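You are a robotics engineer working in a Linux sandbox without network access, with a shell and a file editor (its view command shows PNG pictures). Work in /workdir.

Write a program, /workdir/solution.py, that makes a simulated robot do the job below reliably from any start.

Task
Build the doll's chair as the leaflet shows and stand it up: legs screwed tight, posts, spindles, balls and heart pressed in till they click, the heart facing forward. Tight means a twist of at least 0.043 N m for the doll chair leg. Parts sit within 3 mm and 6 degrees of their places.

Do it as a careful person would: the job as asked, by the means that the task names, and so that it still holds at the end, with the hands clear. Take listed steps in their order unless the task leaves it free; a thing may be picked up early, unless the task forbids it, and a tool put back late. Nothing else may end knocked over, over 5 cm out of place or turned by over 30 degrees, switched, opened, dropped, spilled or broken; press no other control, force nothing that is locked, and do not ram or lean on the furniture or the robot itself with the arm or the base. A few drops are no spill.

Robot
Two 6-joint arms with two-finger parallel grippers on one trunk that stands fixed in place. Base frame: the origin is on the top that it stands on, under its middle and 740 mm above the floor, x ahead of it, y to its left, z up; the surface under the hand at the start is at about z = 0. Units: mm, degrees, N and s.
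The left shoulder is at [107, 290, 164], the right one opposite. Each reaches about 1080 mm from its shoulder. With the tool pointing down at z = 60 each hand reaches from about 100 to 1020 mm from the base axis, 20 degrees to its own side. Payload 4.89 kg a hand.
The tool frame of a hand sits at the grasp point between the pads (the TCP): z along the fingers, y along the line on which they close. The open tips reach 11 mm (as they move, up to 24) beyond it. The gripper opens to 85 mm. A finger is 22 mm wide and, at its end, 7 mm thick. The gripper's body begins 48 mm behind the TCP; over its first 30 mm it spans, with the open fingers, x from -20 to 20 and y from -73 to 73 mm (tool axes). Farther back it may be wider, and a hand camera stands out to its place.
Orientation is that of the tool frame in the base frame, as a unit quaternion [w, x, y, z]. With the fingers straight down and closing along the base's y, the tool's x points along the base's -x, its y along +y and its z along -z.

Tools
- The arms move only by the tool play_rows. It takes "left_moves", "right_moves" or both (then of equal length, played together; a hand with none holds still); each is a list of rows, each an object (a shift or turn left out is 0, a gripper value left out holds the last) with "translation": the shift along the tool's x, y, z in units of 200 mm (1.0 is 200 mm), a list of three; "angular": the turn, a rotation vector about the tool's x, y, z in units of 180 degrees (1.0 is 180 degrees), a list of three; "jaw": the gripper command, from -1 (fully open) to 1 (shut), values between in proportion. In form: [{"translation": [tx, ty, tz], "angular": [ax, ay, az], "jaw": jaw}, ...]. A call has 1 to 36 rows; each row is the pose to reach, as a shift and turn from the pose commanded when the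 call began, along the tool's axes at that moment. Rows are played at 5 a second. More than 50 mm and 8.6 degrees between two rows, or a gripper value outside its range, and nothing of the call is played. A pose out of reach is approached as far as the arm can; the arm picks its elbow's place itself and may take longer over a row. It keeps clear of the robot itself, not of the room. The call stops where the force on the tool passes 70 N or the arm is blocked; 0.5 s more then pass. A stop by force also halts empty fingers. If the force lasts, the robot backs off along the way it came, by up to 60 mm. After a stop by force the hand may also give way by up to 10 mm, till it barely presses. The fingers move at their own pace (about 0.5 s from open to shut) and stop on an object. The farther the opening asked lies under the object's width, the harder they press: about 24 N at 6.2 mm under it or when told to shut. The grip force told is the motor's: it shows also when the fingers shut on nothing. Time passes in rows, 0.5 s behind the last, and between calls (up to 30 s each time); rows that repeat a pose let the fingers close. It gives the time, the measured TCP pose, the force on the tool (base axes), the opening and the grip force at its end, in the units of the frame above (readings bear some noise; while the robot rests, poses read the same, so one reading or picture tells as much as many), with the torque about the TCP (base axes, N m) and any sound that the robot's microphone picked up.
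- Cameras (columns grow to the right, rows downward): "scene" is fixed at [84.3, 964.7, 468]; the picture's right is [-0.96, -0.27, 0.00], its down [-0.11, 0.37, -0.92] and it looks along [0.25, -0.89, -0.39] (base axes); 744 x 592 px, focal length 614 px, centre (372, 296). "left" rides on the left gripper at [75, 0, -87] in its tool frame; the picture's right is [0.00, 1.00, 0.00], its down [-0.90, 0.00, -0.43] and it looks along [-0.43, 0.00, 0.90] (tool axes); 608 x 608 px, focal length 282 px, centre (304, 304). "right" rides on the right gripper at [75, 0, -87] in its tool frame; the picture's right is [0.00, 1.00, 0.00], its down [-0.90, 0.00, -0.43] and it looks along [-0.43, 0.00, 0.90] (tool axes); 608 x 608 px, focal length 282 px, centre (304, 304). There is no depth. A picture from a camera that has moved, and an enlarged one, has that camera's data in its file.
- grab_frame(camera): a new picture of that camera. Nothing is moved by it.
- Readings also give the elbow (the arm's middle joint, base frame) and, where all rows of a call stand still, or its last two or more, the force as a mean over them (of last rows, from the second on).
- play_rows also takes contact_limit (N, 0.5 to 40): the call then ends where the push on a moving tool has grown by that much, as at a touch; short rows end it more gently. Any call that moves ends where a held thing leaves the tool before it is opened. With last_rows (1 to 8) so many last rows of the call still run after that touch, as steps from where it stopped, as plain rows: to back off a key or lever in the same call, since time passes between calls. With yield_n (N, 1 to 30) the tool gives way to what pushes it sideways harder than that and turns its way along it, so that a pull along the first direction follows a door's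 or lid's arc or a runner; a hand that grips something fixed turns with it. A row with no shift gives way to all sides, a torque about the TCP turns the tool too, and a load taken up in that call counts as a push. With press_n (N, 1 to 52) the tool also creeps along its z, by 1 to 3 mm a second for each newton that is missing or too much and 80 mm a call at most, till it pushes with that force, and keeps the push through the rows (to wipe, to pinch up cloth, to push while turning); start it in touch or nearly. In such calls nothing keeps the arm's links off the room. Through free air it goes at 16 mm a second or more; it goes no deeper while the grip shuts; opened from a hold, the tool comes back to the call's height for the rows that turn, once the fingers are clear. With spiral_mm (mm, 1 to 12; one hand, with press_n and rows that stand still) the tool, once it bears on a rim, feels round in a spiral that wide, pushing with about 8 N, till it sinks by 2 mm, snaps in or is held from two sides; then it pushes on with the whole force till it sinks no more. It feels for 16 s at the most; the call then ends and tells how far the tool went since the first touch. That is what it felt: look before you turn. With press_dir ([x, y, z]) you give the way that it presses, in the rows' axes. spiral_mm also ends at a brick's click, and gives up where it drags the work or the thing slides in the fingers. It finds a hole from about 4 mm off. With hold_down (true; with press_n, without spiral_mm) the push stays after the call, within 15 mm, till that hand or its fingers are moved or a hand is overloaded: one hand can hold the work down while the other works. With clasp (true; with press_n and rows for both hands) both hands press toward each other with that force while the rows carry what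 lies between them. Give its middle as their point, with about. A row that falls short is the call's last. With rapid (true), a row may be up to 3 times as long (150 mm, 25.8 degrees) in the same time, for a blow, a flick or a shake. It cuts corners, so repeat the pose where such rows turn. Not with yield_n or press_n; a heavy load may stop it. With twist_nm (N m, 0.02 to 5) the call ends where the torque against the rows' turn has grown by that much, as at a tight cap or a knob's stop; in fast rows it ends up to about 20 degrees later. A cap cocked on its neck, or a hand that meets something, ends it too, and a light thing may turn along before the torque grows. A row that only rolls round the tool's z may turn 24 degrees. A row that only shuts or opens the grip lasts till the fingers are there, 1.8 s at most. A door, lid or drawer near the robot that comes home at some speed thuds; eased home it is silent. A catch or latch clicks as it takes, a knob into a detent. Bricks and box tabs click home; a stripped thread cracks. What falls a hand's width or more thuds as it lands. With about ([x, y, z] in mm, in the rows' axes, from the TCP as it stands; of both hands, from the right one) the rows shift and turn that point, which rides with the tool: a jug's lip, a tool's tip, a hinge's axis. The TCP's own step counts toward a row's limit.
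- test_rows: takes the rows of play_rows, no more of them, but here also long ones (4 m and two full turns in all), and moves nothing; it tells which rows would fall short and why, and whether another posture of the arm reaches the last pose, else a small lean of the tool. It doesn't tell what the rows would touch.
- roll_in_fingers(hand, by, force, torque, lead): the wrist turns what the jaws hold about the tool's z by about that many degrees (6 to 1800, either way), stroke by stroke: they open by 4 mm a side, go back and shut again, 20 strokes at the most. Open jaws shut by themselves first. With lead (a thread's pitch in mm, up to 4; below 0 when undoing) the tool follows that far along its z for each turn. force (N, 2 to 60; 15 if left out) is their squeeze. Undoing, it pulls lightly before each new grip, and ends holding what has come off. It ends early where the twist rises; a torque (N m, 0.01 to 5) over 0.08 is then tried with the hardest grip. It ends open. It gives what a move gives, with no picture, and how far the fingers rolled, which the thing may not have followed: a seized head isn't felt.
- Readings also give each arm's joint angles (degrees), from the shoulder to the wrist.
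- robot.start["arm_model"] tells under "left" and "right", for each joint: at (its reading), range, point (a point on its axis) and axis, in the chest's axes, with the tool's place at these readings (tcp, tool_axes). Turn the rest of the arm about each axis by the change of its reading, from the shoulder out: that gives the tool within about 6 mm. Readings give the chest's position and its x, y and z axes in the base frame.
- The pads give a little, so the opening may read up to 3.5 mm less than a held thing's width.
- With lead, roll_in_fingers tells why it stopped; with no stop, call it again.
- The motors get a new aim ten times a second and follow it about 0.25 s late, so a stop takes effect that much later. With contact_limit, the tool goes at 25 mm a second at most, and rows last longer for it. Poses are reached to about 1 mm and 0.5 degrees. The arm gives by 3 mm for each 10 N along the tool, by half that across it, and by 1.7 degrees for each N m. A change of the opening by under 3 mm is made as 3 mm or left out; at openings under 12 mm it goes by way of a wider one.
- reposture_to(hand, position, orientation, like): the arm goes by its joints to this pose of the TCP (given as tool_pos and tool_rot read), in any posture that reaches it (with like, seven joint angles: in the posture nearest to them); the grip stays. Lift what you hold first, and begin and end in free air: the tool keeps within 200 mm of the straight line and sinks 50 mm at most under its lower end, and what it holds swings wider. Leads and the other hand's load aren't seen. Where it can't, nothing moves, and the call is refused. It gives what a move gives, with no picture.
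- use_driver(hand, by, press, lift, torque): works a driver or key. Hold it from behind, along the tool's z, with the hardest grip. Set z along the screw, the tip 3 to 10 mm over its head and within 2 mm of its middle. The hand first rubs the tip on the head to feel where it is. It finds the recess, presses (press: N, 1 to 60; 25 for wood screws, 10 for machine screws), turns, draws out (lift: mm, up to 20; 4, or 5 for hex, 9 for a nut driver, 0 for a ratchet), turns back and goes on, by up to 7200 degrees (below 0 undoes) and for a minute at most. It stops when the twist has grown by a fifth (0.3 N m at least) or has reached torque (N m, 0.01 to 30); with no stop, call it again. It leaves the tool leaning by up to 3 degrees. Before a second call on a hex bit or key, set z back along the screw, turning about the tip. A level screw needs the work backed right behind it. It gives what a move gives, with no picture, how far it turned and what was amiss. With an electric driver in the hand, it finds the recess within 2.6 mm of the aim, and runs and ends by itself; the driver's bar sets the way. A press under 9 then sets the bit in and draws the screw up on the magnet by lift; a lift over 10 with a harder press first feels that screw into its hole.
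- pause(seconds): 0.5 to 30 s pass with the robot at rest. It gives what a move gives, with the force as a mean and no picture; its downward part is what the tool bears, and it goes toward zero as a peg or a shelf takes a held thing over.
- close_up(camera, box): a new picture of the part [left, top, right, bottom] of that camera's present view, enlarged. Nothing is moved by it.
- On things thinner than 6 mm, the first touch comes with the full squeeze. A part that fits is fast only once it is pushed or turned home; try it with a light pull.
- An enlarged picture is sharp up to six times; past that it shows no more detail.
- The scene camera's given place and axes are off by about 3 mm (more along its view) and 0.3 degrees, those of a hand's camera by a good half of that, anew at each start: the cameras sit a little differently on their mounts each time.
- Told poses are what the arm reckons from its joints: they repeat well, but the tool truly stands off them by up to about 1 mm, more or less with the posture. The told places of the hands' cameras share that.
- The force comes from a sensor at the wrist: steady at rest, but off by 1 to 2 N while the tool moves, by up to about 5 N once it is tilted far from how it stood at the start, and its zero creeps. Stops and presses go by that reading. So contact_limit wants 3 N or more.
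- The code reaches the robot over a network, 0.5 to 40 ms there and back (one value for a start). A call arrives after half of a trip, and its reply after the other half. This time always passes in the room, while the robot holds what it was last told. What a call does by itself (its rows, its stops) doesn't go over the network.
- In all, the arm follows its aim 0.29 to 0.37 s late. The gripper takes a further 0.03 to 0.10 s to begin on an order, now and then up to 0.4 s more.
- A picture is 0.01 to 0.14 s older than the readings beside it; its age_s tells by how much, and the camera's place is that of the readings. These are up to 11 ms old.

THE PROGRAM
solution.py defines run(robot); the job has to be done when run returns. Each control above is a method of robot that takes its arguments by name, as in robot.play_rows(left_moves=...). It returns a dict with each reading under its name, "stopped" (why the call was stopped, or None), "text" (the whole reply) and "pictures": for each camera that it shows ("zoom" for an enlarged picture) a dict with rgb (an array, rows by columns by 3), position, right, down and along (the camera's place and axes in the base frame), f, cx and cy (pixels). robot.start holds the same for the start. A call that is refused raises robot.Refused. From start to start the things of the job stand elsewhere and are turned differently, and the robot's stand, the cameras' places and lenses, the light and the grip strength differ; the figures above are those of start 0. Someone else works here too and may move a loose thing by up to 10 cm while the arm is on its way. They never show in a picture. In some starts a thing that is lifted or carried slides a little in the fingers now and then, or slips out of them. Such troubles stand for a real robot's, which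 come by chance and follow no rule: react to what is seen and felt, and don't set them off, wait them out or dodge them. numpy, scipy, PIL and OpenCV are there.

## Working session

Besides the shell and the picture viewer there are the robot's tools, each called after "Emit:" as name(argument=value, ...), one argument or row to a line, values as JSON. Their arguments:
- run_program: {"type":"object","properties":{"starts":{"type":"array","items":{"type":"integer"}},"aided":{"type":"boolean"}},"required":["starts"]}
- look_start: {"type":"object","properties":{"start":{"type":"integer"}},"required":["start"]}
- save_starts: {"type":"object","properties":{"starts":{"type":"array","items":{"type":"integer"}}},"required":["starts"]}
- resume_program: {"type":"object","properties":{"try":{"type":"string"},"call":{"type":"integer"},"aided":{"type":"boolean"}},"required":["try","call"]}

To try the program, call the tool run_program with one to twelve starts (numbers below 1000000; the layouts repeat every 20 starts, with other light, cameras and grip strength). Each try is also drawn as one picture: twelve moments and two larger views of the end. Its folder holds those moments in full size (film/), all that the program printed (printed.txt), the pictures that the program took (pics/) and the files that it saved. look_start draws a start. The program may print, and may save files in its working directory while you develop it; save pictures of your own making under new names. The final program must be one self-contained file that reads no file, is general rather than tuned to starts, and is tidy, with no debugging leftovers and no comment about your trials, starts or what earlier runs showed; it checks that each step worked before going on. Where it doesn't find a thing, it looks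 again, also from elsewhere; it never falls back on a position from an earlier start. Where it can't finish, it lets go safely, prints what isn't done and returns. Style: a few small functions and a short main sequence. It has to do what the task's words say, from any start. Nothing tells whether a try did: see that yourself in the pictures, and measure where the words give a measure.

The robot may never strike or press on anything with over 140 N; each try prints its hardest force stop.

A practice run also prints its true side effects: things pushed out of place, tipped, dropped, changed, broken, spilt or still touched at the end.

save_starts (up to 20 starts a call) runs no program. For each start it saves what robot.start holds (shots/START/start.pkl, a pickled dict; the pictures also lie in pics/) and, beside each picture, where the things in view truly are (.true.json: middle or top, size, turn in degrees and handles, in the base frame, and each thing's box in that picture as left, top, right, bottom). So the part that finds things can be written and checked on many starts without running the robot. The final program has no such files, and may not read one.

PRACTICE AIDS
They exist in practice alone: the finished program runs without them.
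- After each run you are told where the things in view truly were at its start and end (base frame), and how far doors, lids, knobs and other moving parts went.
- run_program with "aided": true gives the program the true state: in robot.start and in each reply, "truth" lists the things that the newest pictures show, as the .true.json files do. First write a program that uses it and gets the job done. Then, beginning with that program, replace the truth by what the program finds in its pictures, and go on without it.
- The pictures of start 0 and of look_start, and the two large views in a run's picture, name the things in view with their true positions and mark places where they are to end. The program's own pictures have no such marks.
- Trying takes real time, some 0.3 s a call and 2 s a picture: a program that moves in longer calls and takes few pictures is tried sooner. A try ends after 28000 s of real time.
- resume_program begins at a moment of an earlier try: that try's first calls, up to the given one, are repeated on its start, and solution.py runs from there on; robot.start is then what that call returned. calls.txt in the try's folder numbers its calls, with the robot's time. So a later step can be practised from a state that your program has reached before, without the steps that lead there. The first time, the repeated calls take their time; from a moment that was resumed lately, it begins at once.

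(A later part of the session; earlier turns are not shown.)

Emit:
run_program(
  starts=[404,405,406,407,408,409,410,412,414,415,417,419],
  aided=true,
)

```text
start 404: the program ran to its end; ended at 1623 s after 621 calls; force stops 0; side effects: none; picture: runs/054_start404/film.png
truly, at the start (base frame, mm): doll chair seat middle [323.0, 18.0, 9.0], turned 93.0 degrees; chair top rail middle [426.0, 24.0, 14.0], turned -87.0 degrees; doll chair leg middle [152.0, 304.0, 65.0], turned -118.0 degrees; doll chair leg middle [133.0, 243.0, 66.0], turned -118.0 degrees; doll chair leg middle [205.0, 276.0, 65.0], turned -118.0 degrees; doll chair leg middle [177.0, 223.0, 65.0], turned -118.0 degrees; chair back post middle [173.0, -66.0, 81.0], turned 78.0 degrees; chair back post middle [154.0, -154.0, 81.0], turned 78.0 degrees; chair spindle middle [163.0, -110.0, 79.0], turned 78.0 degrees; chair spindle middle [128.0, -34.0, 79.0], turned 78.0 degrees; chair spindle middle [119.0, -78.0, 79.0], turned 78.0 degrees; chair spindle middle [110.0, -122.0, 79.0], turned 78.0 degrees; chair spindle middle [101.0, -166.0, 79.0], turned 78.0 degrees; chair ball finial middle [207.0, 378.0, 13.0], turned -29.0 degrees; chair ball finial middle [426.0, -79.0, 13.0], turned -14.0 degrees; wooden heart middle [281.0, 412.0, 19.0], turned 24.0 degrees
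truly, at the end (base frame, mm): doll chair seat middle [243.0, 89.0, 109.0], turned 56.0 degrees; chair top rail middle [197.0, 119.0, 252.0], turned -124.0 degrees; doll chair leg middle [313.0, 107.0, 55.0], turned -80.0 degrees; doll chair leg middle [187.0, 60.0, 55.0], turned -81.0 degrees; doll chair leg middle [249.0, 151.0, 55.0], turned -81.0 degrees; doll chair leg middle [252.0, 16.0, 55.0], turned -81.0 degrees; chair back post middle [162.0, 67.0, 179.0], turned 55.0 degrees; chair back post middle [232.0, 172.0, 179.0], turned 58.0 degrees; chair spindle middle [209.0, 137.0, 177.0], turned 133.0 degrees; chair spindle middle [197.0, 120.0, 177.0], turned 85.0 degrees; chair spindle middle [221.0, 154.0, 177.0], turned 85.0 degrees; chair spindle middle [174.0, 85.0, 177.0], turned 85.0 degrees; chair spindle middle [185.0, 102.0, 177.0], turned 115.0 degrees; chair ball finial middle [232.0, 171.0, 271.0], turned -167.0 degrees; chair ball finial middle [162.0, 67.0, 271.0], turned -18.0 degrees; wooden heart middle [197.0, 119.0, 277.0], turned -123.0 degrees
The chair is built.

start 405: the program ran to its end; ended at 2284 s after 1197 calls; force stops 0; side effects: none; picture: runs/054_start405/film.png
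truly, at the start (base frame, mm): doll chair seat middle [400.0, 141.0, 9.0], turned 102.0 degrees; chair top rail middle [193.0, 119.0, 14.0], turned 174.0 degrees; doll chair leg middle [283.0, 387.0, 65.0], turned -56.0 degrees; doll chair leg middle [317.0, 338.0, 65.0], turned -56.0 degrees; doll chair leg middle [333.0, 421.0, 65.0], turned -56.0 degrees; doll chair leg middle [366.0, 371.0, 65.0], turned -56.0 degrees; chair back post middle [265.0, -35.0, 81.0], turned 95.0 degrees; chair back post middle [273.0, -124.0, 81.0], turned 95.0 degrees; chair spindle middle [269.0, -80.0, 79.0], turned 95.0 degrees; chair spindle middle [214.0, -16.0, 79.0], turned 95.0 degrees; chair spindle middle [217.0, -61.0, 79.0], turned 95.0 degrees; chair spindle middle [221.0, -106.0, 79.0], turned 95.0 degrees; chair spindle middle [224.0, -151.0, 79.0], turned 95.0 degrees; chair ball finial middle [250.0, 216.0, 13.0], turned -68.0 degrees; chair ball finial middle [473.0, -32.0, 13.0], turned -61.0 degrees; wooden heart middle [454.0, 13.0, 19.0], turned 11.0 degrees
truly, at the end (base frame, mm): doll chair seat middle [373.0, 162.0, 109.0], turned 78.0 degrees; chair top rail middle [319.0, 172.0, 252.0], turned -103.0 degrees; doll chair leg middle [431.0, 205.0, 55.0], turned -87.0 degrees; doll chair leg middle [408.0, 98.0, 55.0], turned -87.0 degrees; doll chair leg middle [332.0, 114.0, 55.0], turned -56.0 degrees; doll chair leg middle [355.0, 222.0, 55.0], turned -87.0 degrees; chair back post middle [306.0, 112.0, 179.0], turned -28.0 degrees; chair back post middle [332.0, 235.0, 179.0], turned 80.0 degrees; chair spindle middle [314.0, 153.0, 177.0], turned 168.0 degrees; chair spindle middle [310.0, 132.0, 177.0], turned 107.0 degrees; chair spindle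 middle [328.0, 214.0, 177.0], turned 108.0 degrees; chair spindle middle [323.0, 194.0, 177.0], turned 107.0 degrees; chair spindle middle [319.0, 173.0, 177.0], turned 107.0 degrees; chair ball finial middle [333.0, 234.0, 271.0], turned -28.0 degrees; chair ball finial middle [305.0, 111.0, 271.0], turned -45.0 degrees; wooden heart middle [319.0, 172.0, 277.0], turned 78.0 degrees
Trouble: the seat slipped out of the fingers.
Trouble: the seat slipped out of the fingers.
Trouble: the post did not find its hole.
Trouble: the post did not find its hole.
The chair is built.

start 406: the program ran to its end; ended at 1614 s after 631 calls; force stops 0; side effects: none; picture: runs/054_start406/film.png
truly, at the start (base frame, mm): doll chair seat middle [352.0, 95.0, 9.0], turned 84.0 degrees; chair top rail middle [396.0, -128.0, 14.0], turned 71.0 degrees; doll chair leg middle [289.0, 408.0, 65.0], turned -77.0 degrees; doll chair leg middle [302.0, 349.0, 65.0], turned -77.0 degrees; doll chair leg middle [348.0, 421.0, 65.0], turned -77.0 degrees; doll chair leg middle [361.0, 362.0, 65.0], turned -77.0 degrees; chair back post middle [229.0, -50.0, 81.0], turned 97.0 degrees; chair back post middle [240.0, -139.0, 81.0], turned 97.0 degrees; chair spindle middle [234.0, -95.0, 79.0], turned 97.0 degrees; chair spindle middle [176.0, -34.0, 79.0], turned 97.0 degrees; chair spindle middle [182.0, -79.0, 79.0], turned 97.0 degrees; chair spindle middle [188.0, -123.0, 79.0], turned 97.0 degrees; chair spindle middle [193.0, -168.0, 79.0], turned 97.0 degrees; chair ball finial middle [496.0, 319.0, 13.0], turned -120.0 degrees; chair ball finial middle [252.0, 248.0, 13.0], turned -159.0 degrees; wooden heart middle [500.0, 448.0, 19.0], turned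 -178.0 degrees
truly, at the end (base frame, mm): doll chair seat middle [346.0, 88.0, 109.0], turned 81.0 degrees; chair top rail middle [292.0, 97.0, 252.0], turned 81.0 degrees; doll chair leg middle [308.0, 38.0, 55.0], turned -54.0 degrees; doll chair leg middle [325.0, 147.0, 55.0], turned -53.0 degrees; doll chair leg middle [385.0, 26.0, 55.0], turned -53.0 degrees; chair back post middle [282.0, 34.0, 179.0], turned 81.0 degrees; chair back post middle [301.0, 158.0, 179.0], turned 82.0 degrees; chair spindle middle [298.0, 138.0, 177.0], turned 111.0 degrees; chair spindle middle [291.0, 96.0, 177.0], turned 96.0 degrees; chair spindle middle [295.0, 117.0, 177.0], turned 66.0 degrees; chair spindle middle [288.0, 75.0, 177.0], turned 111.0 degrees; chair spindle middle [285.0, 55.0, 177.0], turned 140.0 degrees; chair ball finial middle [282.0, 34.0, 271.0], turned 141.0 degrees; chair ball finial middle [302.0, 159.0, 271.0], turned 118.0 degrees; wooden heart middle [292.0, 97.0, 277.0], turned 81.0 degrees
The chair is built.

start 407: the program ran to its end; ended at 1232 s after 632 calls; force stops 0; side effects: none; picture: runs/054_start407/film.png
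truly, at the start (base frame, mm): doll chair seat middle [324.0, -12.0, 9.0], turned 84.0 degrees; chair top rail middle [149.0, -122.0, 14.0], turned -108.0 degrees; doll chair leg middle [106.0, 176.0, 65.0], turned -87.0 degrees; doll chair leg middle [110.0, 116.0, 65.0], turned -87.0 degrees; doll chair leg middle [166.0, 179.0, 65.0], turned -87.0 degrees; doll chair leg middle [169.0, 119.0, 65.0], turned -87.0 degrees; chair back post middle [309.0, -201.0, 81.0], turned 102.0 degrees; chair back post middle [327.0, -289.0, 81.0], turned 102.0 degrees; chair spindle middle [318.0, -245.0, 79.0], turned 102.0 degrees; chair spindle middle [256.0, -189.0, 79.0], turned 102.0 degrees; chair spindle middle [265.0, -233.0, 79.0], turned 102.0 degrees; chair spindle middle [274.0, -277.0, 79.0], turned 102.0 degrees; chair spindle middle [283.0, -321.0, 79.0], turned 102.0 degrees; chair ball finial middle [451.0, 215.0, 13.0], turned 136.0 degrees; chair ball finial middle [349.0, 357.0, 13.0], turned 103.0 degrees; wooden heart middle [295.0, 346.0, 19.0], turned -10.0 degrees
truly, at the end (base frame, mm): doll chair seat middle [298.0, -12.0, 109.0], turned 69.0 degrees; chair top rail middle [246.0, 8.0, 252.0], turned -111.0 degrees; doll chair leg middle [323.0, -80.0, 55.0], turned -126.0 degrees; doll chair leg middle [251.0, -52.0, 55.0], turned -96.0 degrees; chair back post middle [224.0, -50.0, 179.0], turned 70.0 degrees; chair back post middle [270.0, 67.0, 179.0], turned 71.0 degrees; chair spindle middle [232.0, -31.0, 177.0], turned 144.0 degrees; chair spindle middle [247.0, 8.0, 177.0], turned 130.0 degrees; chair spindle middle [239.0, -11.0, 177.0], turned 100.0 degrees; chair spindle middle [255.0, 28.0, 177.0], turned 100.0 degrees; chair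 spindle middle [262.0, 48.0, 177.0], turned 130.0 degrees; chair ball finial middle [269.0, 67.0, 271.0], turned 24.0 degrees; chair ball finial middle [223.0, -51.0, 271.0], turned 23.0 degrees; wooden heart middle [246.0, 8.0, 277.0], turned -111.0 degrees
The chair is built.

start 408: the program ran to its end; ended at 1256 s after 628 calls; force stops 0; side effects: none; picture: runs/054_start408/film.png
truly, at the start (base frame, mm): doll chair seat middle [340.0, 67.0, 9.0], turned 78.0 degrees; chair top rail middle [472.0, -6.0, 14.0], turned -88.0 degrees; doll chair leg middle [315.0, 356.0, 65.0], turned -78.0 degrees; doll chair leg middle [327.0, 298.0, 65.0], turned -78.0 degrees; doll chair leg middle [374.0, 368.0, 65.0], turned -78.0 degrees; doll chair leg middle [386.0, 310.0, 65.0], turned -78.0 degrees; chair back post middle [310.0, -90.0, 81.0], turned 102.0 degrees; chair back post middle [329.0, -178.0, 81.0], turned 102.0 degrees; chair spindle middle [319.0, -134.0, 79.0], turned 102.0 degrees; chair spindle middle [257.0, -78.0, 79.0], turned 102.0 degrees; chair spindle middle [266.0, -122.0, 79.0], turned 102.0 degrees; chair spindle middle [275.0, -166.0, 79.0], turned 102.0 degrees; chair spindle middle [284.0, -211.0, 79.0], turned 102.0 degrees; chair ball finial middle [447.0, 417.0, 13.0], turned -45.0 degrees; chair ball finial middle [528.0, 335.0, 13.0], turned -140.0 degrees; wooden heart middle [506.0, 268.0, 19.0], turned 28.0 degrees
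truly, at the end (base frame, mm): doll chair seat middle [346.0, 65.0, 109.0], turned 79.0 degrees; chair top rail middle [292.0, 76.0, 252.0], turned -101.0 degrees; doll chair leg middle [327.0, 125.0, 55.0], turned -87.0 degrees; chair back post middle [280.0, 14.0, 179.0], turned 78.0 degrees; chair back post middle [304.0, 138.0, 179.0], turned 80.0 degrees; chair spindle middle [300.0, 117.0, 177.0], turned 124.0 degrees; chair spindle middle [292.0, 76.0, 177.0], turned 108.0 degrees; chair spindle middle [296.0, 96.0, 177.0], turned 154.0 degrees; chair spindle middle [288.0, 55.0, 177.0], turned 108.0 degrees; chair spindle middle [284.0, 35.0, 177.0], turned 108.0 degrees; chair ball finial middle [280.0, 14.0, 271.0], turned -116.0 degrees; chair ball finial middle [304.0, 138.0, 271.0], turned 162.0 degrees; wooden heart middle [292.0, 76.0, 277.0], turned 78.0 degrees
The chair is built.

start 409: the program ran to its end; ended at 1243 s after 617 calls; force stops 0; side effects: none; picture: runs/054_start409/film.png
truly, at the start (base frame, mm): doll chair seat middle [388.0, -20.0, 9.0], turned 85.0 degrees; chair top rail middle [498.0, -116.0, 14.0], turned -89.0 degrees; doll chair leg middle [230.0, 253.0, 65.0], turned -87.0 degrees; doll chair leg middle [233.0, 193.0, 65.0], turned -87.0 degrees; doll chair leg middle [290.0, 256.0, 65.0], turned -87.0 degrees; doll chair leg middle [293.0, 196.0, 65.0], turned -87.0 degrees; chair back post middle [238.0, -182.0, 81.0], turned 93.0 degrees; chair back post middle [242.0, -272.0, 81.0], turned 93.0 degrees; chair spindle middle [240.0, -227.0, 79.0], turned 93.0 degrees; chair spindle middle [187.0, -162.0, 79.0], turned 93.0 degrees; chair spindle middle [189.0, -207.0, 79.0],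 turned 93.0 degrees; chair spindle middle [191.0, -252.0, 79.0], turned 93.0 degrees; chair spindle middle [194.0, -297.0, 79.0], turned 93.0 degrees; chair ball finial middle [224.0, 125.0, 13.0], turned 161.0 degrees; chair ball finial middle [484.0, 260.0, 13.0], turned 137.0 degrees; wooden heart middle [254.0, 59.0, 19.0], turned -56.0 degrees
truly, at the end (base frame, mm): doll chair seat middle [393.0, 16.0, 109.0], turned 79.0 degrees; chair top rail middle [339.0, 25.0, 252.0], turned -100.0 degrees; doll chair leg middle [354.0, -33.0, 55.0], turned -88.0 degrees; doll chair leg middle [430.0, -47.0, 55.0], turned -94.0 degrees; doll chair leg middle [374.0, 75.0, 55.0], turned -87.0 degrees; doll chair leg middle [451.0, 61.0, 55.0], turned -96.0 degrees; chair back post middle [327.0, -36.0, 179.0], turned 81.0 degrees; chair back post middle [351.0, 88.0, 179.0], turned 82.0 degrees; chair spindle middle [339.0, 26.0, 177.0], turned 125.0 degrees; chair spindle middle [331.0, -15.0, 177.0], turned 95.0 degrees; chair spindle middle [335.0, 5.0, 177.0], turned 65.0 degrees; chair spindle middle [343.0, 47.0, 177.0], turned 111.0 degrees; chair spindle middle [347.0, 67.0, 177.0], turned 125.0 degrees; chair ball finial middle [328.0, -37.0, 271.0], turned 165.0 degrees; chair ball finial middle [351.0, 87.0, 271.0], turned 156.0 degrees; wooden heart middle [339.0, 25.0, 277.0], turned -100.0 degrees
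The chair is built.

start 410: the program ran to its end; ended at 1253 s after 640 calls; force stops 0; side effects: none; picture: runs/054_start410/film.png
truly, at the start (base frame, mm): doll chair seat middle [274.0, -35.0, 9.0], turned 109.0 degrees; chair top rail middle [439.0, -67.0, 14.0], turned 108.0 degrees; doll chair leg middle [169.0, 237.0, 65.0], turned -96.0 degrees; doll chair leg middle [163.0, 177.0, 65.0], turned -96.0 degrees; doll chair leg middle [229.0, 231.0, 65.0], turned -96.0 degrees; doll chair leg middle [223.0, 171.0, 65.0], turned -96.0 degrees; chair back post middle [242.0, -203.0, 81.0], turned 78.0 degrees; chair back post middle [224.0, -291.0, 81.0], turned 78.0 degrees; chair spindle middle [233.0, -247.0, 79.0], turned 78.0 degrees; chair spindle middle [198.0, -170.0, 79.0], turned 78.0 degrees; chair spindle middle [189.0, -214.0, 79.0], turned 78.0 degrees; chair spindle middle [179.0, -258.0, 79.0], turned 78.0 degrees; chair spindle middle [170.0, -302.0, 79.0], turned 78.0 degrees; chair ball finial middle [445.0, 192.0, 13.0], turned 64.0 degrees; chair ball finial middle [154.0, -37.0, 13.0], turned -110.0 degrees; wooden heart middle [425.0, 59.0, 19.0], turned 55.0 degrees
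truly, at the end (base frame, mm): doll chair seat middle [299.0, -38.0, 109.0], turned 70.0 degrees; chair top rail middle [248.0, -18.0, 252.0], turned 70.0 degrees; doll chair leg middle [324.0, -106.0, 55.0], turned -66.0 degrees; doll chair leg middle [251.0, -79.0, 55.0], turned -65.0 degrees; doll chair leg middle [290.0, 24.0, 55.0], turned -65.0 degrees; chair back post middle [269.0, 41.0, 179.0], turned 71.0 degrees; chair back post middle [225.0, -77.0, 179.0], turned 114.0 degrees; chair spindle middle [240.0, -38.0, 177.0], turned 115.0 degrees; chair spindle middle [247.0, -18.0, 177.0], turned 25.0 degrees; chair spindle middle [232.0, -58.0, 177.0], turned 54.0 degrees; chair spindle middle [254.0, 1.0, 177.0], turned 85.0 degrees; chair spindle middle [262.0, 21.0, 177.0], turned 116.0 degrees; chair ball finial middle [269.0, 41.0, 271.0], turned -45.0 degrees; chair ball finial middle [226.0, -77.0, 271.0], turned -69.0 degrees; wooden heart middle [248.0, -18.0, 277.0], turned 70.0 degrees
The chair is built.

start 412: the program ran to its end; ended at 1270 s after 636 calls; force stops 0; side effects: none; picture: runs/054_start412/film.png
truly, at the start (base frame, mm): doll chair seat middle [380.0, 186.0, 9.0], turned 89.0 degrees; chair top rail middle [486.0, 145.0, 14.0], turned 86.0 degrees; doll chair leg middle [300.0, 422.0, 65.0], turned -91.0 degrees; doll chair leg middle [299.0, 362.0, 65.0], turned -91.0 degrees; doll chair leg middle [360.0, 421.0, 65.0], turned -91.0 degrees; doll chair leg middle [359.0, 361.0, 65.0], turned -91.0 degrees; chair back post middle [358.0, -5.0, 81.0], turned 123.0 degrees; chair back post middle [407.0, -80.0, 81.0], turned 123.0 degrees; chair spindle middle [382.0, -42.0, 79.0], turned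 123.0 degrees; chair spindle middle [304.0, -13.0, 79.0], turned 123.0 degrees; chair spindle middle [328.0, -51.0, 79.0], turned 123.0 degrees; chair spindle middle [352.0, -88.0, 79.0], turned 123.0 degrees; chair spindle middle [377.0, -126.0, 79.0], turned 123.0 degrees; chair ball finial middle [219.0, 261.0, 13.0], turned 128.0 degrees; chair ball finial middle [376.0, 303.0, 13.0], turned 147.0 degrees; wooden heart middle [267.0, 207.0, 19.0], turned 23.0 degrees
truly, at the end (base frame, mm): doll chair seat middle [169.0, -10.0, 109.0], turned 48.0 degrees; chair top rail middle [128.0, 26.0, 252.0], turned 48.0 degrees; doll chair leg middle [110.0, -32.0, 55.0], turned -87.0 degrees; doll chair leg middle [242.0, -1.0, 55.0], turned -101.0 degrees; doll chair leg middle [168.0, -83.0, 55.0], turned -87.0 degrees; chair back post middle [170.0, 73.0, 179.0], turned 49.0 degrees; chair back post middle [86.0, -21.0, 179.0], turned -132.0 degrees; chair spindle middle [156.0, 58.0, 177.0], turned 138.0 degrees; chair spindle middle [142.0, 42.0, 177.0], turned -162.0 degrees; chair spindle middle [128.0, 26.0, 177.0], turned -162.0 degrees; chair spindle middle [114.0, 11.0, 177.0], turned -162.0 degrees; chair ball finial middle [170.0, 73.0, 271.0], turned 159.0 degrees; chair ball finial middle [86.0, -21.0, 271.0], turned 90.0 degrees; wooden heart middle [128.0, 26.0, 277.0], turned 48.0 degrees
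The chair is built.

start 414: the program did not end by itself; ended at 92 s after 37 calls; force stops 0; side effects: none; picture: runs/054_start414/film.png
truly, at the start (base frame, mm): doll chair seat middle [374.0, 21.0, 9.0], turned 92.0 degrees; chair top rail middle [491.0, -32.0, 14.0], turned -83.0 degrees; doll chair leg middle [285.0, 271.0, 65.0], turned -60.0 degrees; doll chair leg middle [315.0, 219.0, 65.0], turned -60.0 degrees; doll chair leg middle [337.0, 301.0, 65.0], turned -60.0 degrees; doll chair leg middle [367.0, 249.0, 65.0], turned -60.0 degrees; chair back post middle [400.0, -195.0, 81.0], turned 122.0 degrees; chair back post middle [448.0, -271.0, 81.0], turned 122.0 degrees; chair spindle middle [424.0, -233.0, 79.0], turned 122.0 degrees; chair spindle middle [345.0, -203.0, 79.0], turned 122.0 degrees; chair spindle middle [369.0, -241.0, 79.0], turned 122.0 degrees; chair spindle middle [393.0, -279.0, 79.0], turned 122.0 degrees; chair spindle middle [417.0, -317.0, 79.0], turned 122.0 degrees; chair ball finial middle [260.0, 120.0, 13.0], turned 105.0 degrees; chair ball finial middle [476.0, 136.0, 13.0], turned 48.0 degrees; wooden heart middle [431.0, 364.0, 19.0], turned 68.0 degrees
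truly, at the end (base frame, mm): doll chair seat middle [374.0, 21.0, 9.0], turned 92.0 degrees; chair top rail middle [491.0, -32.0, 14.0], turned -83.0 degrees; doll chair leg middle [285.0, 271.0, 65.0], turned -60.0 degrees; doll chair leg middle [315.0, 219.0, 65.0], turned -60.0 degrees; doll chair leg middle [337.0, 301.0, 65.0], turned -60.0 degrees; doll chair leg middle [367.0, 249.0, 65.0], turned -60.0 degrees; chair back post middle [400.0, -195.0, 81.0], turned 122.0 degrees; chair back post middle [448.0, -271.0, 81.0], turned 122.0 degrees; chair spindle middle [424.0, -233.0, 79.0], turned 122.0 degrees; chair spindle middle [345.0, -203.0, 79.0], turned 122.0 degrees; chair spindle middle [369.0, -241.0, 79.0], turned 122.0 degrees; chair spindle middle [393.0, -279.0, 79.0], turned 122.0 degrees; chair ball finial middle [260.0, 120.0, 13.0], turned 105.0 degrees; chair ball finial middle [476.0, 136.0, 13.0], turned 48.0 degrees; wooden heart middle [431.0, 364.0, 19.0], turned 68.0 degrees; leg holder middle [326.0, 260.0, 10.0], turned -60.0 degrees

start 415: the program ran to its end; ended at 1256 s after 626 calls; force stops 0; side effects: none; picture: runs/054_start415/film.png
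truly, at the start (base frame, mm): doll chair seat middle [374.0, 24.0, 9.0], turned 77.0 degrees; chair top rail middle [171.0, 83.0, 14.0], turned -15.0 degrees; doll chair leg middle [316.0, 338.0, 65.0], turned -81.0 degrees; doll chair leg middle [325.0, 279.0, 65.0], turned -81.0 degrees; doll chair leg middle [375.0, 347.0, 65.0], turned -81.0 degrees; doll chair leg middle [384.0, 288.0, 65.0], turned -81.0 degrees; chair back post middle [424.0, -128.0, 81.0], turned 114.0 degrees; chair back post middle [462.0, -210.0, 81.0], turned 114.0 degrees; chair spindle middle [443.0, -169.0, 79.0], turned 114.0 degrees; chair spindle middle [370.0, -128.0, 79.0], turned 114.0 degrees; chair spindle middle [388.0, -169.0, 79.0], turned 114.0 degrees; chair spindle middle [407.0, -210.0, 79.0], turned 114.0 degrees; chair spindle middle [425.0, -251.0, 79.0], turned 114.0 degrees; chair ball finial middle [228.0, 250.0, 13.0], turned 107.0 degrees; chair ball finial middle [242.0, 156.0, 13.0], turned 123.0 degrees; wooden heart middle [504.0, 56.0, 19.0], turned -144.0 degrees
truly, at the end (base frame, mm): doll chair seat middle [273.0, -59.0, 109.0], turned 59.0 degrees; chair top rail middle [226.0, -31.0, 252.0], turned 60.0 degrees; doll chair leg middle [219.0, -91.0, 55.0], turned -76.0 degrees; doll chair leg middle [275.0, 3.0, 55.0], turned -109.0 degrees; doll chair leg middle [287.0, -131.0, 55.0], turned -77.0 degrees; doll chair leg middle [343.0, -36.0, 55.0], turned -122.0 degrees; chair back post middle [194.0, -85.0, 179.0], turned 59.0 degrees; chair back post middle [258.0, 23.0, 179.0], turned 61.0 degrees; chair spindle middle [204.0, -67.0, 177.0], turned 149.0 degrees; chair spindle middle [226.0, -31.0, 177.0], turned 89.0 degrees; chair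 spindle middle [237.0, -13.0, 177.0], turned 89.0 degrees; chair spindle middle [247.0, 5.0, 177.0], turned 150.0 degrees; chair spindle middle [215.0, -49.0, 177.0], turned -151.0 degrees; chair ball finial middle [258.0, 24.0, 271.0], turned 77.0 degrees; chair ball finial middle [194.0, -85.0, 271.0], turned 94.0 degrees; wooden heart middle [226.0, -31.0, 278.0], turned -120.0 degrees
The chair is built.

start 417: the program ran to its end; ended at 1248 s after 632 calls; force stops 0; side effects: none; picture: runs/054_start417/film.png
truly, at the start (base frame, mm): doll chair seat middle [359.0, 68.0, 9.0], turned 92.0 degrees; chair top rail middle [167.0, 38.0, 14.0], turned -155.0 degrees; doll chair leg middle [163.0, 279.0, 65.0], turned -77.0 degrees; doll chair leg middle [176.0, 221.0, 65.0], turned -77.0 degrees; doll chair leg middle [222.0, 293.0, 65.0], turned -77.0 degrees; doll chair leg middle [235.0, 234.0, 65.0], turned -77.0 degrees; chair back post middle [399.0, -113.0, 81.0], turned 114.0 degrees; chair back post middle [436.0, -195.0, 81.0], turned 114.0 degrees; chair spindle middle [417.0, -154.0, 79.0], turned 114.0 degrees; chair spindle middle [344.0, -113.0, 79.0], turned 114.0 degrees; chair spindle middle [363.0, -154.0, 79.0], turned 114.0 degrees; chair spindle middle [381.0, -195.0, 79.0], turned 114.0 degrees; chair spindle middle [399.0, -236.0, 79.0], turned 114.0 degrees; chair ball finial middle [202.0, 369.0, 13.0], turned -97.0 degrees; chair ball finial middle [470.0, -7.0, 13.0], turned -52.0 degrees; wooden heart middle [369.0, 176.0, 19.0], turned -157.0 degrees
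truly, at the end (base frame, mm): doll chair seat middle [345.0, 40.0, 109.0], turned 61.0 degrees; chair top rail middle [296.0, 67.0, 252.0], turned -119.0 degrees; doll chair leg middle [361.0, -32.0, 55.0], turned -108.0 degrees; doll chair leg middle [292.0, 6.0, 55.0], turned -111.0 degrees; chair back post middle [267.0, 11.0, 179.0], turned 39.0 degrees; chair back post middle [327.0, 121.0, 179.0], turned -119.0 degrees; chair spindle middle [277.0, 29.0, 177.0], turned 150.0 degrees; chair spindle middle [297.0, 66.0, 177.0], turned 91.0 degrees; chair spindle middle [307.0, 84.0, 177.0], turned 91.0 degrees; chair spindle middle [317.0, 103.0, 177.0], turned 151.0 degrees; chair spindle middle [287.0, 48.0, 177.0], turned -150.0 degrees; chair ball finial middle [327.0, 122.0, 271.0], turned -157.0 degrees; chair ball finial middle [266.0, 11.0, 271.0], turned -109.0 degrees; wooden heart middle [296.0, 67.0, 278.0], turned -119.0 degrees
The chair is built.

start 419: the program ran to its end; ended at 2528 s after 1025 calls; force stops 0; side effects: none; picture: runs/054_start419/film.png
truly, at the start (base frame, mm): doll chair seat middle [276.0, -5.0, 9.0], turned 85.0 degrees; chair top rail middle [388.0, 16.0, 14.0], turned -85.0 degrees; doll chair leg middle [151.0, 275.0, 65.0], turned -74.0 degrees; doll chair leg middle [167.0, 217.0, 65.0], turned -74.0 degrees; doll chair leg middle [208.0, 291.0, 65.0], turned -74.0 degrees; doll chair leg middle [225.0, 233.0, 65.0], turned -74.0 degrees; chair back post middle [199.0, -151.0, 81.0], turned 110.0 degrees; chair back post middle [230.0, -235.0, 81.0], turned 110.0 degrees; chair spindle middle [214.0, -193.0, 79.0], turned 110.0 degrees; chair spindle middle [144.0, -147.0,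 79.0], turned 110.0 degrees; chair spindle middle [159.0, -189.0, 79.0], turned 110.0 degrees; chair spindle middle [175.0, -232.0, 79.0], turned 110.0 degrees; chair spindle middle [191.0, -274.0, 79.0], turned 110.0 degrees; chair ball finial middle [305.0, 229.0, 13.0], turned -56.0 degrees; chair ball finial middle [172.0, 144.0, 13.0], turned 138.0 degrees; wooden heart middle [303.0, 137.0, 19.0], turned -130.0 degrees
truly, at the end (base frame, mm): doll chair seat middle [221.0, -12.0, 109.0], turned 51.0 degrees; chair top rail middle [419.0, 9.0, 8.0], turned -86.0 degrees; doll chair leg middle [224.0, -85.0, 55.0], turned -132.0 degrees; doll chair leg middle [163.0, -36.0, 55.0], turned -114.0 degrees; chair back post middle [139.0, -27.0, 179.0], turned 52.0 degrees; chair back post middle [218.0, 71.0, 179.0], turned 53.0 degrees; chair spindle middle [152.0, -11.0, 177.0], turned 142.0 degrees; chair spindle middle [178.0, 22.0, 177.0], turned 127.0 degrees; chair spindle middle [165.0, 6.0, 177.0], turned 82.0 degrees; chair spindle middle [191.0, 39.0, 177.0], turned 83.0 degrees; chair spindle middle [205.0, 55.0, 177.0], turned 157.0 degrees; chair ball finial middle [305.0, 229.0, 13.0], turned -56.0 degrees; chair ball finial middle [172.0, 144.0, 13.0], turned 138.0 degrees; wooden heart middle [303.0, 137.0, 19.0], turned -130.0 degrees
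Trouble: the top rail slipped out of the fingers.
Trouble: the fingers missed the top rail.
Trouble: the fingers missed the top rail.
Trouble: no hand can get at the next part.
Trouble: no hand can get at the next part.
Trouble: no hand can get at the next part.
Trouble: no hand can get at the next part.
Trouble: no hand can get at the next part.
Trouble: no hand can get at the next part.
Stopped: 9 tries in a row failed. Not done: top rail, ball, ball, heart.
```

```bash
cd /workdir; ls -la --time-style=full-iso runs/054_start414 | grep -v ' [zo]00[012]' | cut -c24-; cat runs/054_start414/printed.txt; cut -c1-160 runs/054_start414/log.txt; tail -4 runs/054_start414/calls.txt; tail -2 runs/054_start414/moves.txt; free -m; ls -ld --time-style=full-iso runs/054_*/film.png | cut -c30-
```

```text
nt    4096 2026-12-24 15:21:48.974975004 +0000 .
nt    4096 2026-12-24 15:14:27.454994832 +0000 ..
nt     710 1970-01-01 00:00:00.000000000 +0000 calls.txt
nt    4096 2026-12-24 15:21:48.706975016 +0000 film
nt 1159890 1970-01-01 00:00:00.000000000 +0000 film.png
nt     677 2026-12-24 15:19:41.298188493 +0000 log.txt
nt    1800 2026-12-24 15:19:44.490980594 +0000 moves.txt
nt   81553 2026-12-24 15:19:13.210981999 +0000 o0031.jpg
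nt    4467 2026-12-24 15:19:13.214080013 +0000 o0031.pkl
nt   81762 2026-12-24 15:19:27.986981336 +0000 o0033.jpg
nt    4467 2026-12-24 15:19:27.989744377 +0000 o0033.pkl
nt   83680 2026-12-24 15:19:41.294980738 +0000 o0035.jpg
nt    4467 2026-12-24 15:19:41.298188493 +0000 o0035.pkl
nt    4096 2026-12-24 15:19:45.101228717 +0000 pics
nt       0 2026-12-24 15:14:27.882294907 +0000 printed.txt
nt   90842 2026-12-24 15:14:27.493340924 +0000 solution.py
nt   11416 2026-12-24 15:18:48.283866374 +0000 survey28.pkl
nt    2544 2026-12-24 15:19:02.220868113 +0000 z0031.pkl
nt  467440 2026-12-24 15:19:02.374982486 +0000 z0031.png
nt    2544 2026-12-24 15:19:17.485431466 +0000 z0033.pkl
nt  464191 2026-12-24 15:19:17.634981801 +0000 z0033.png
nt    2544 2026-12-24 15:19:32.270575578 +0000 z0035.pkl
nt  472087 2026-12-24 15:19:32.346981140 +0000 z0035.png
nt    2544 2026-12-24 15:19:45.238235502 +0000 z0037.pkl
nt  465130 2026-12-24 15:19:45.362980555 +0000 z0037.png
[28|33] survey 254s 273 seat [373  20]; leg  [326 260]; leg [316 219]; leg [367 249]; leg [286 271]; leg [337 301]; spin [ 402 -245]; spin [ 346 -201]; spin [ 3
[31|73]  sight chair r seat  s=0.54 d=[-0.5  0.1  0. ] r=[ 0.   0.  -0.1] at [373.5  19.5   9. ] err=[-0.5 -1.5  0. ] dyaw=0.6 tilt=180
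[33|79]  sight chair r seat  s=0.64 d=[2.4 1.2 0. ] r=[ 0.   0.  -0.1] at [374.6  22.    9. ] err=[0.6 1.  0. ] dyaw=0.6 tilt=180
[35|86]  sight chair r seat  s=0.60 d=[ 0.8 -2.   0. ] r=[ 0.   0.  -0.1] at [372.5  22.7   9. ] err=[-1.5  1.7  0. ] dyaw=0.7 tilt=180
34 85.5 s play_rows
35 85.5 s close_up
36 92.0 s play_rows
37 92.0 s close_up
[34|85.5] r travel<view_sockets  p=[378.4, 71.7, 138.7] q6=-41.3 F=[-0.1, 0.1, 0.3] T=[0.0, -0.02, 0.01] w=29.9 g=0.1  
[36|92.0] r travel<view_sockets  p=[322.9, 26.5, 269.5] q6=-130.6 F=[-0.1, 0.5, -0.7] T=[-0.05, -0.02, -0.01] w=29.9 g=0.1  
               total        used        free      shared  buff/cache   available
Mem:            3984         379        2822          13        1041        3604
Swap:              0           0           0
205 1970-01-01 00:00:00.000000000 +0000 runs/054_start404/film.png
607 1970-01-01 00:00:00.000000000 +0000 runs/054_start405/film.png
819 1970-01-01 00:00:00.000000000 +0000 runs/054_start406/film.png
242 1970-01-01 00:00:00.000000000 +0000 runs/054_start407/film.png
909 1970-01-01 00:00:00.000000000 +0000 runs/054_start408/film.png
026 1970-01-01 00:00:00.000000000 +0000 runs/054_start409/film.png
661 1970-01-01 00:00:00.000000000 +0000 runs/054_start410/film.png
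303 1970-01-01 00:00:00.000000000 +0000 runs/054_start412/film.png
890 1970-01-01 00:00:00.000000000 +0000 runs/054_start414/film.png
395 1970-01-01 00:00:00.000000000 +0000 runs/054_start415/film.png
543 1970-01-01 00:00:00.000000000 +0000 runs/054_start417/film.png
460 1970-01-01 00:00:00.000000000 +0000 runs/054_start419/film.png
```

```bash
cd /workdir && sed -n '/DONE 11/,$p' runs/054_start419/log.txt | grep -v 'ball\|heart' | sed -E 's/ r=\[[^]]*\]//; s/ +/ /g' | cut -c1-170 | head -32; echo; sed -n '/seat slipped/,/DONE 5/p' runs/054_start405/log.txt | grep -v 'confirm\|undersi\|survey' | sed -E 's/ r=\[[^]]*\]//; s/ +/ /g' | cut -c1-150
```

```text
[518|1071] DONE 11 real 1842s
[518|1071] grip 0s left top rail [388.3 15.9 -0. ] lean 0
[520|1075] sight approach l top rail s=0.81 d=[0.1 0.2 0. ] at [388.1 16. -0. ] err=[ 0.1 -0. -0. ] dyaw=-0.5 tilt=0
[526|1084] ['travel', 'carry'] ['stopped in row 6 (left hand): the held thing left the tool; the commanded pose is now the measured one']
[526|1086] !! Trouble: the top rail slipped out of the fingers.
[554|1151] sight confirm l top rail NONE s=0.26 d=[-6.4 -7.8 0. ] at [428.3 4.3 0. ] err=[ 9.3 -4.7 6. ] dyaw=-0.1 tilt=90
[556|1155] sight confirm l top rail NONE s=0.05 d=[ -1.7 -12.6 0. ] at [ 115.7 -164.9 0. ] err=[-303.3 -173.9 6. ] dyaw=-29.6 tilt=90
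[558|1160] sight confirm l top rail NONE s=0.23 d=[ 3.1 -1.9 -0. ] at [201.6 4.7 -0. ] err=[-217.4 -4.3 6. ] dyaw=71.8 tilt=90
[560|1164] sight confirm l top rail NONE s=0.20 d=[-4.4 -8.6 -0. ] at [420.8 58. -0. ] err=[ 1.8 49. 6. ] dyaw=-0.1 tilt=90
[562|1168] sight confirm l top rail NONE s=0.17 d=[ 1.3 -4.4 0. ] at [130.6 -75.9 0. ] err=[-288.4 -84.9 6. ] dyaw=-9.7 tilt=90
[564|1173] sight confirm l top rail NONE s=0.28 d=[ 5.8 2.1 -0. ] at [447.4 -82.4 -0. ] err=[ 28.4 -91.4 6. ] dyaw=-0.4 tilt=90
[566|1186] sight confirm l top rail NONE s=0.30 d=[-0.9 -0. 7.1] at [219.8 -55. 126. ] err=[-195.5 -50.5 118. ] dyaw=70.6 tilt=90
[568|1189] sight confirm l top rail NONE s=0.24 d=[ 5.3 0. 10.6] at [257.4 -0.4 126. ] err=[-158.5 4.3 118. ] dyaw=73.1 tilt=90
[570|1200] sight confirm l top rail NONE s=0.25 d=[ 9.5 -3.3 0. ] at [245.9 20.9 118. ] err=[-173.1 11.9 124. ] dyaw=72.3 tilt=90
[572|1203] sight confirm l top rail NONE s=0.20 d=[ 5.4 -9.9 0. ] at [206.5 -37.3 118. ] err=[-212.5 -46.3 124. ] dyaw=63.0 tilt=90
[574|1231] sight confirm l top rail s=0.80 d=[2.7 0. 0.1] at [405.9 7. 8. ] err=[ 0.9 -1. 0. ] dyaw=-0.1 tilt=90
[574|1231] underside 0.67
[574|1231] lying top rail [433.9 9. 8. ] [-1.0, -0.07, -0.0] err=[ 0.9 -1. 0. ] dyaw=-0.1 tilt=90
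[585|1260] sight approach l top rail s=0.83 d=[0.8 0. 0.6] at [433.3 9.7 8. ] err=[ 0.3 -0.3 0. ] dyaw=-0.1 tilt=90
[590|1268] !! Trouble: the fingers missed the top rail.
[619|1336] sight confirm l top rail NONE s=0.27 d=[-6.5 10.6 0. ] at [413.9 2.7 0. ] err=[-5.1 -6.3 6. ] dyaw=-0.1 tilt=90
[621|1341] sight confirm l top rail NONE s=0.05 d=[ -5.4 -14.7 0. ] at [ 116.8 -165. 0. ] err=[-302.2 -174. 6. ] dyaw=-27.0 tilt=90
[623|1345] sight confirm l top rail NONE s=0.18 d=[-7.9 -2. 0. ] at [222.1 0. 0. ] err=[-196.9 -9. 6. ] dyaw=71.8 tilt=90
[625|1349] sight confirm l top rail NONE s=0.24 d=[ 4.7 -10.9 0. ] at [420.5 65.6 0. ] err=[ 1.5 56.6 6. ] dyaw=-0.2 tilt=90
[627|1353] sight confirm l top rail NONE s=0.28 d=[10. 3. -0.] at [448.2 -82.3 -0. ] err=[ 29.2 -91.3 6. ] dyaw=0.2 tilt=90
[629|1358] sight confirm l top rail NONE s=0.18 d=[ 3.8 -5.8 0. ] at [132.6 -75.8 0. ] err=[-286.4 -84.8 6. ] dyaw=-11.5 tilt=90
[631|1362] sight confirm l top rail NONE s=0.22 d=[-9.2 7.3 0. ] at [251.1 34.7 0. ] err=[-167.9 25.7 6. ] dyaw=72.9 tilt=90
[633|1374] sight confirm l top rail NONE s=0.30 d=[ 2.8 -0. 6.6] at [215.8 -54.1 126. ] err=[-199.6 -49.5 118. ] dyaw=71.2 tilt=90
[635|1377] sight confirm l top rail NONE s=0.26 d=[1.1 0. 3.6] at [263.1 8.4 126. ] err=[-153.2 13.2 118. ] dyaw=75.2 tilt=90
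[637|1388] sight confirm l top rail NONE s=0.25 d=[ 9.2 -0.9 0. ] at [245.5 18.8 118. ] err=[-173.5 9.8 124. ] dyaw=72.5 tilt=90
[639|1391] sight confirm l top rail NONE s=0.19 d=[7.4 3.1 0. ] at [200.3 -48.6 118. ] err=[-218.7 -57.6 124. ] dyaw=68.5 tilt=90
[641|1419] sight confirm l top rail s=0.82 d=[ 1.9 0. -0.1] at [405.8 8.3 8. ] err=[0.8 0.2 0. ] dyaw=-0.1 tilt=90

[345|750] !! Trouble: the seat slipped out of the fingers.
[384|843] sight approach l seat s=0.37 d=[-0. -0.2 0.1] at [393.8 172.1 76.5] err=[-0.2 0.1 -0.5] dyaw=-0.2 tilt=82
[387|851] hold left [393.7 171.9 76.5] [ 0.9 -0.4 0.1] grip [62. 0. 0.] [-1. 0. 0.]
[390|854] ['travel', 'pass_on'] ['heard: thud', 'stopped in row 5 (left hand): the held thing left the tool; the commanded pose is now the measured on
[390|856] !! Trouble: the seat slipped out of the fingers.
[427|938] stand 11s [370. 165. 109.] 80 -1.0
[430|960] sight chair r seat s=0.36 d=[-0.1 -0.4 0. ] at [441.1 143.5 9. ] err=[-1.9 -0.5 -0. ] dyaw=-0.1 tilt=180
[447|1007] DONE 4 real 2080s
[447|1007] grip 0s left post [262.8 -34.1 10. ] lean 0
[449|1014] sight approach l post s=0.41 d=[-1.3 -2.2 0. ] at [265.1 -35.1 10. ] err=[ 0.1 -0.1 -0. ] dyaw=0.0 tilt=0
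[455|1026] sight chair l seat s=0.85 d=[0.6 0.6 0. ] at [369.5 165.7 109. ] err=[-0.5 0.7 0. ] dyaw=-0.0 tilt=0
[456|1026] sight load l post s=0.40 d=[0.5 0.1 0. ] at [344.3 234.1 273.2] err=[-0.6 0.2 0.2] dyaw=0.0 tilt=0
[461|1038] sight line_up l seat s=0.87 d=[-0.3 0.1 0. ] at [369.4 165.4 109. ] err=[-0.6 0.4 0. ] dyaw=-0.0 tilt=0
[462|1038] sight load l post s=0.26 d=[17.7 0.1 0. ] at [346.3 251.3 128.1] err=[ 2.4 17.4 0.1] dyaw=0.0 tilt=0
[561|1162] !! Trouble: the post did not find its hole.
[602|1265] sight chair l seat s=0.82 d=[ 0.3 -0.7 0. ] at [369.9 165.2 109. ] err=[-0.1 0.2 0. ] dyaw=-0.2 tilt=0
[603|1265] sight load l post NONE s=0.28 d=[-15.6 0. -0. ] at [340.6 218. 272.5] err=[-2.5 -8.7 -2.5] dyaw=0.0 tilt=9
[608|1277] sight line_up l seat s=0.87 d=[-0.2 0.3 0. ] at [369.5 165. 109. ] err=[-0.5 0. 0. ] dyaw=-0.2 tilt=0
[609|1277] sight load l post NONE s=0.13 d=[24.7 -1.8 0.1] at [350.7 258.1 127.2] err=[ 7.6 31.4 0.2] dyaw=0.0 tilt=9
[715|1404] !! Trouble: the post did not find its hole.
[854|1610] profile 0.32
[854|1610] profile 0.45
[855|1610] profile 0.41
[855|1610] profile 0.28
[855|1610] lying post [262.5 -51.3 43.9] [-0.01, 0.97, -0.26] err=[-0.4 1.3 2.5] dyaw=0.0 tilt=107
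[866|1664] grip 0s right post [ 271.1 -123.7 10. ] lean 0
[869|1677] sight approach r post s=0.45 d=[0.5 0.4 0. ] at [ 271.6 -124.1 10. ] err=[-1.4 -0.1 -0. ] dyaw=0.0 tilt=0
[875|1689] sight chair r seat s=0.68 d=[-0.2 0.1 0. ] at [369.3 164.5 109. ] err=[-0.7 -0.5 0. ] dyaw=-0.4 tilt=0
[876|1689] sight load r post s=0.47 d=[ 0.1 -0.2 0. ] at [340.8 234. 274.1] err=[-0.7 -0.2 0.1] dyaw=0.0 tilt=0
[881|1702] sight line_up r seat s=0.81 d=[ 0.2 -0. 0. ] at [369.3 164.6 109. ] err=[-0.7 -0.4 0. ] dyaw=-0.4 tilt=0
[882|1702] sight load r post s=0.36 d=[ 0.1 0.2 -0. ] at [344.9 233.4 128. ] err=[-0.5 0.4 -0. ] dyaw=0.0 tilt=1
[886|1709] in after 4 calls, off [-1.1 -0.2 1.3]
[888|1710] ['press', 'press_home'] ['heard: snap']
[891|1716] DONE 5 real 2767s
```

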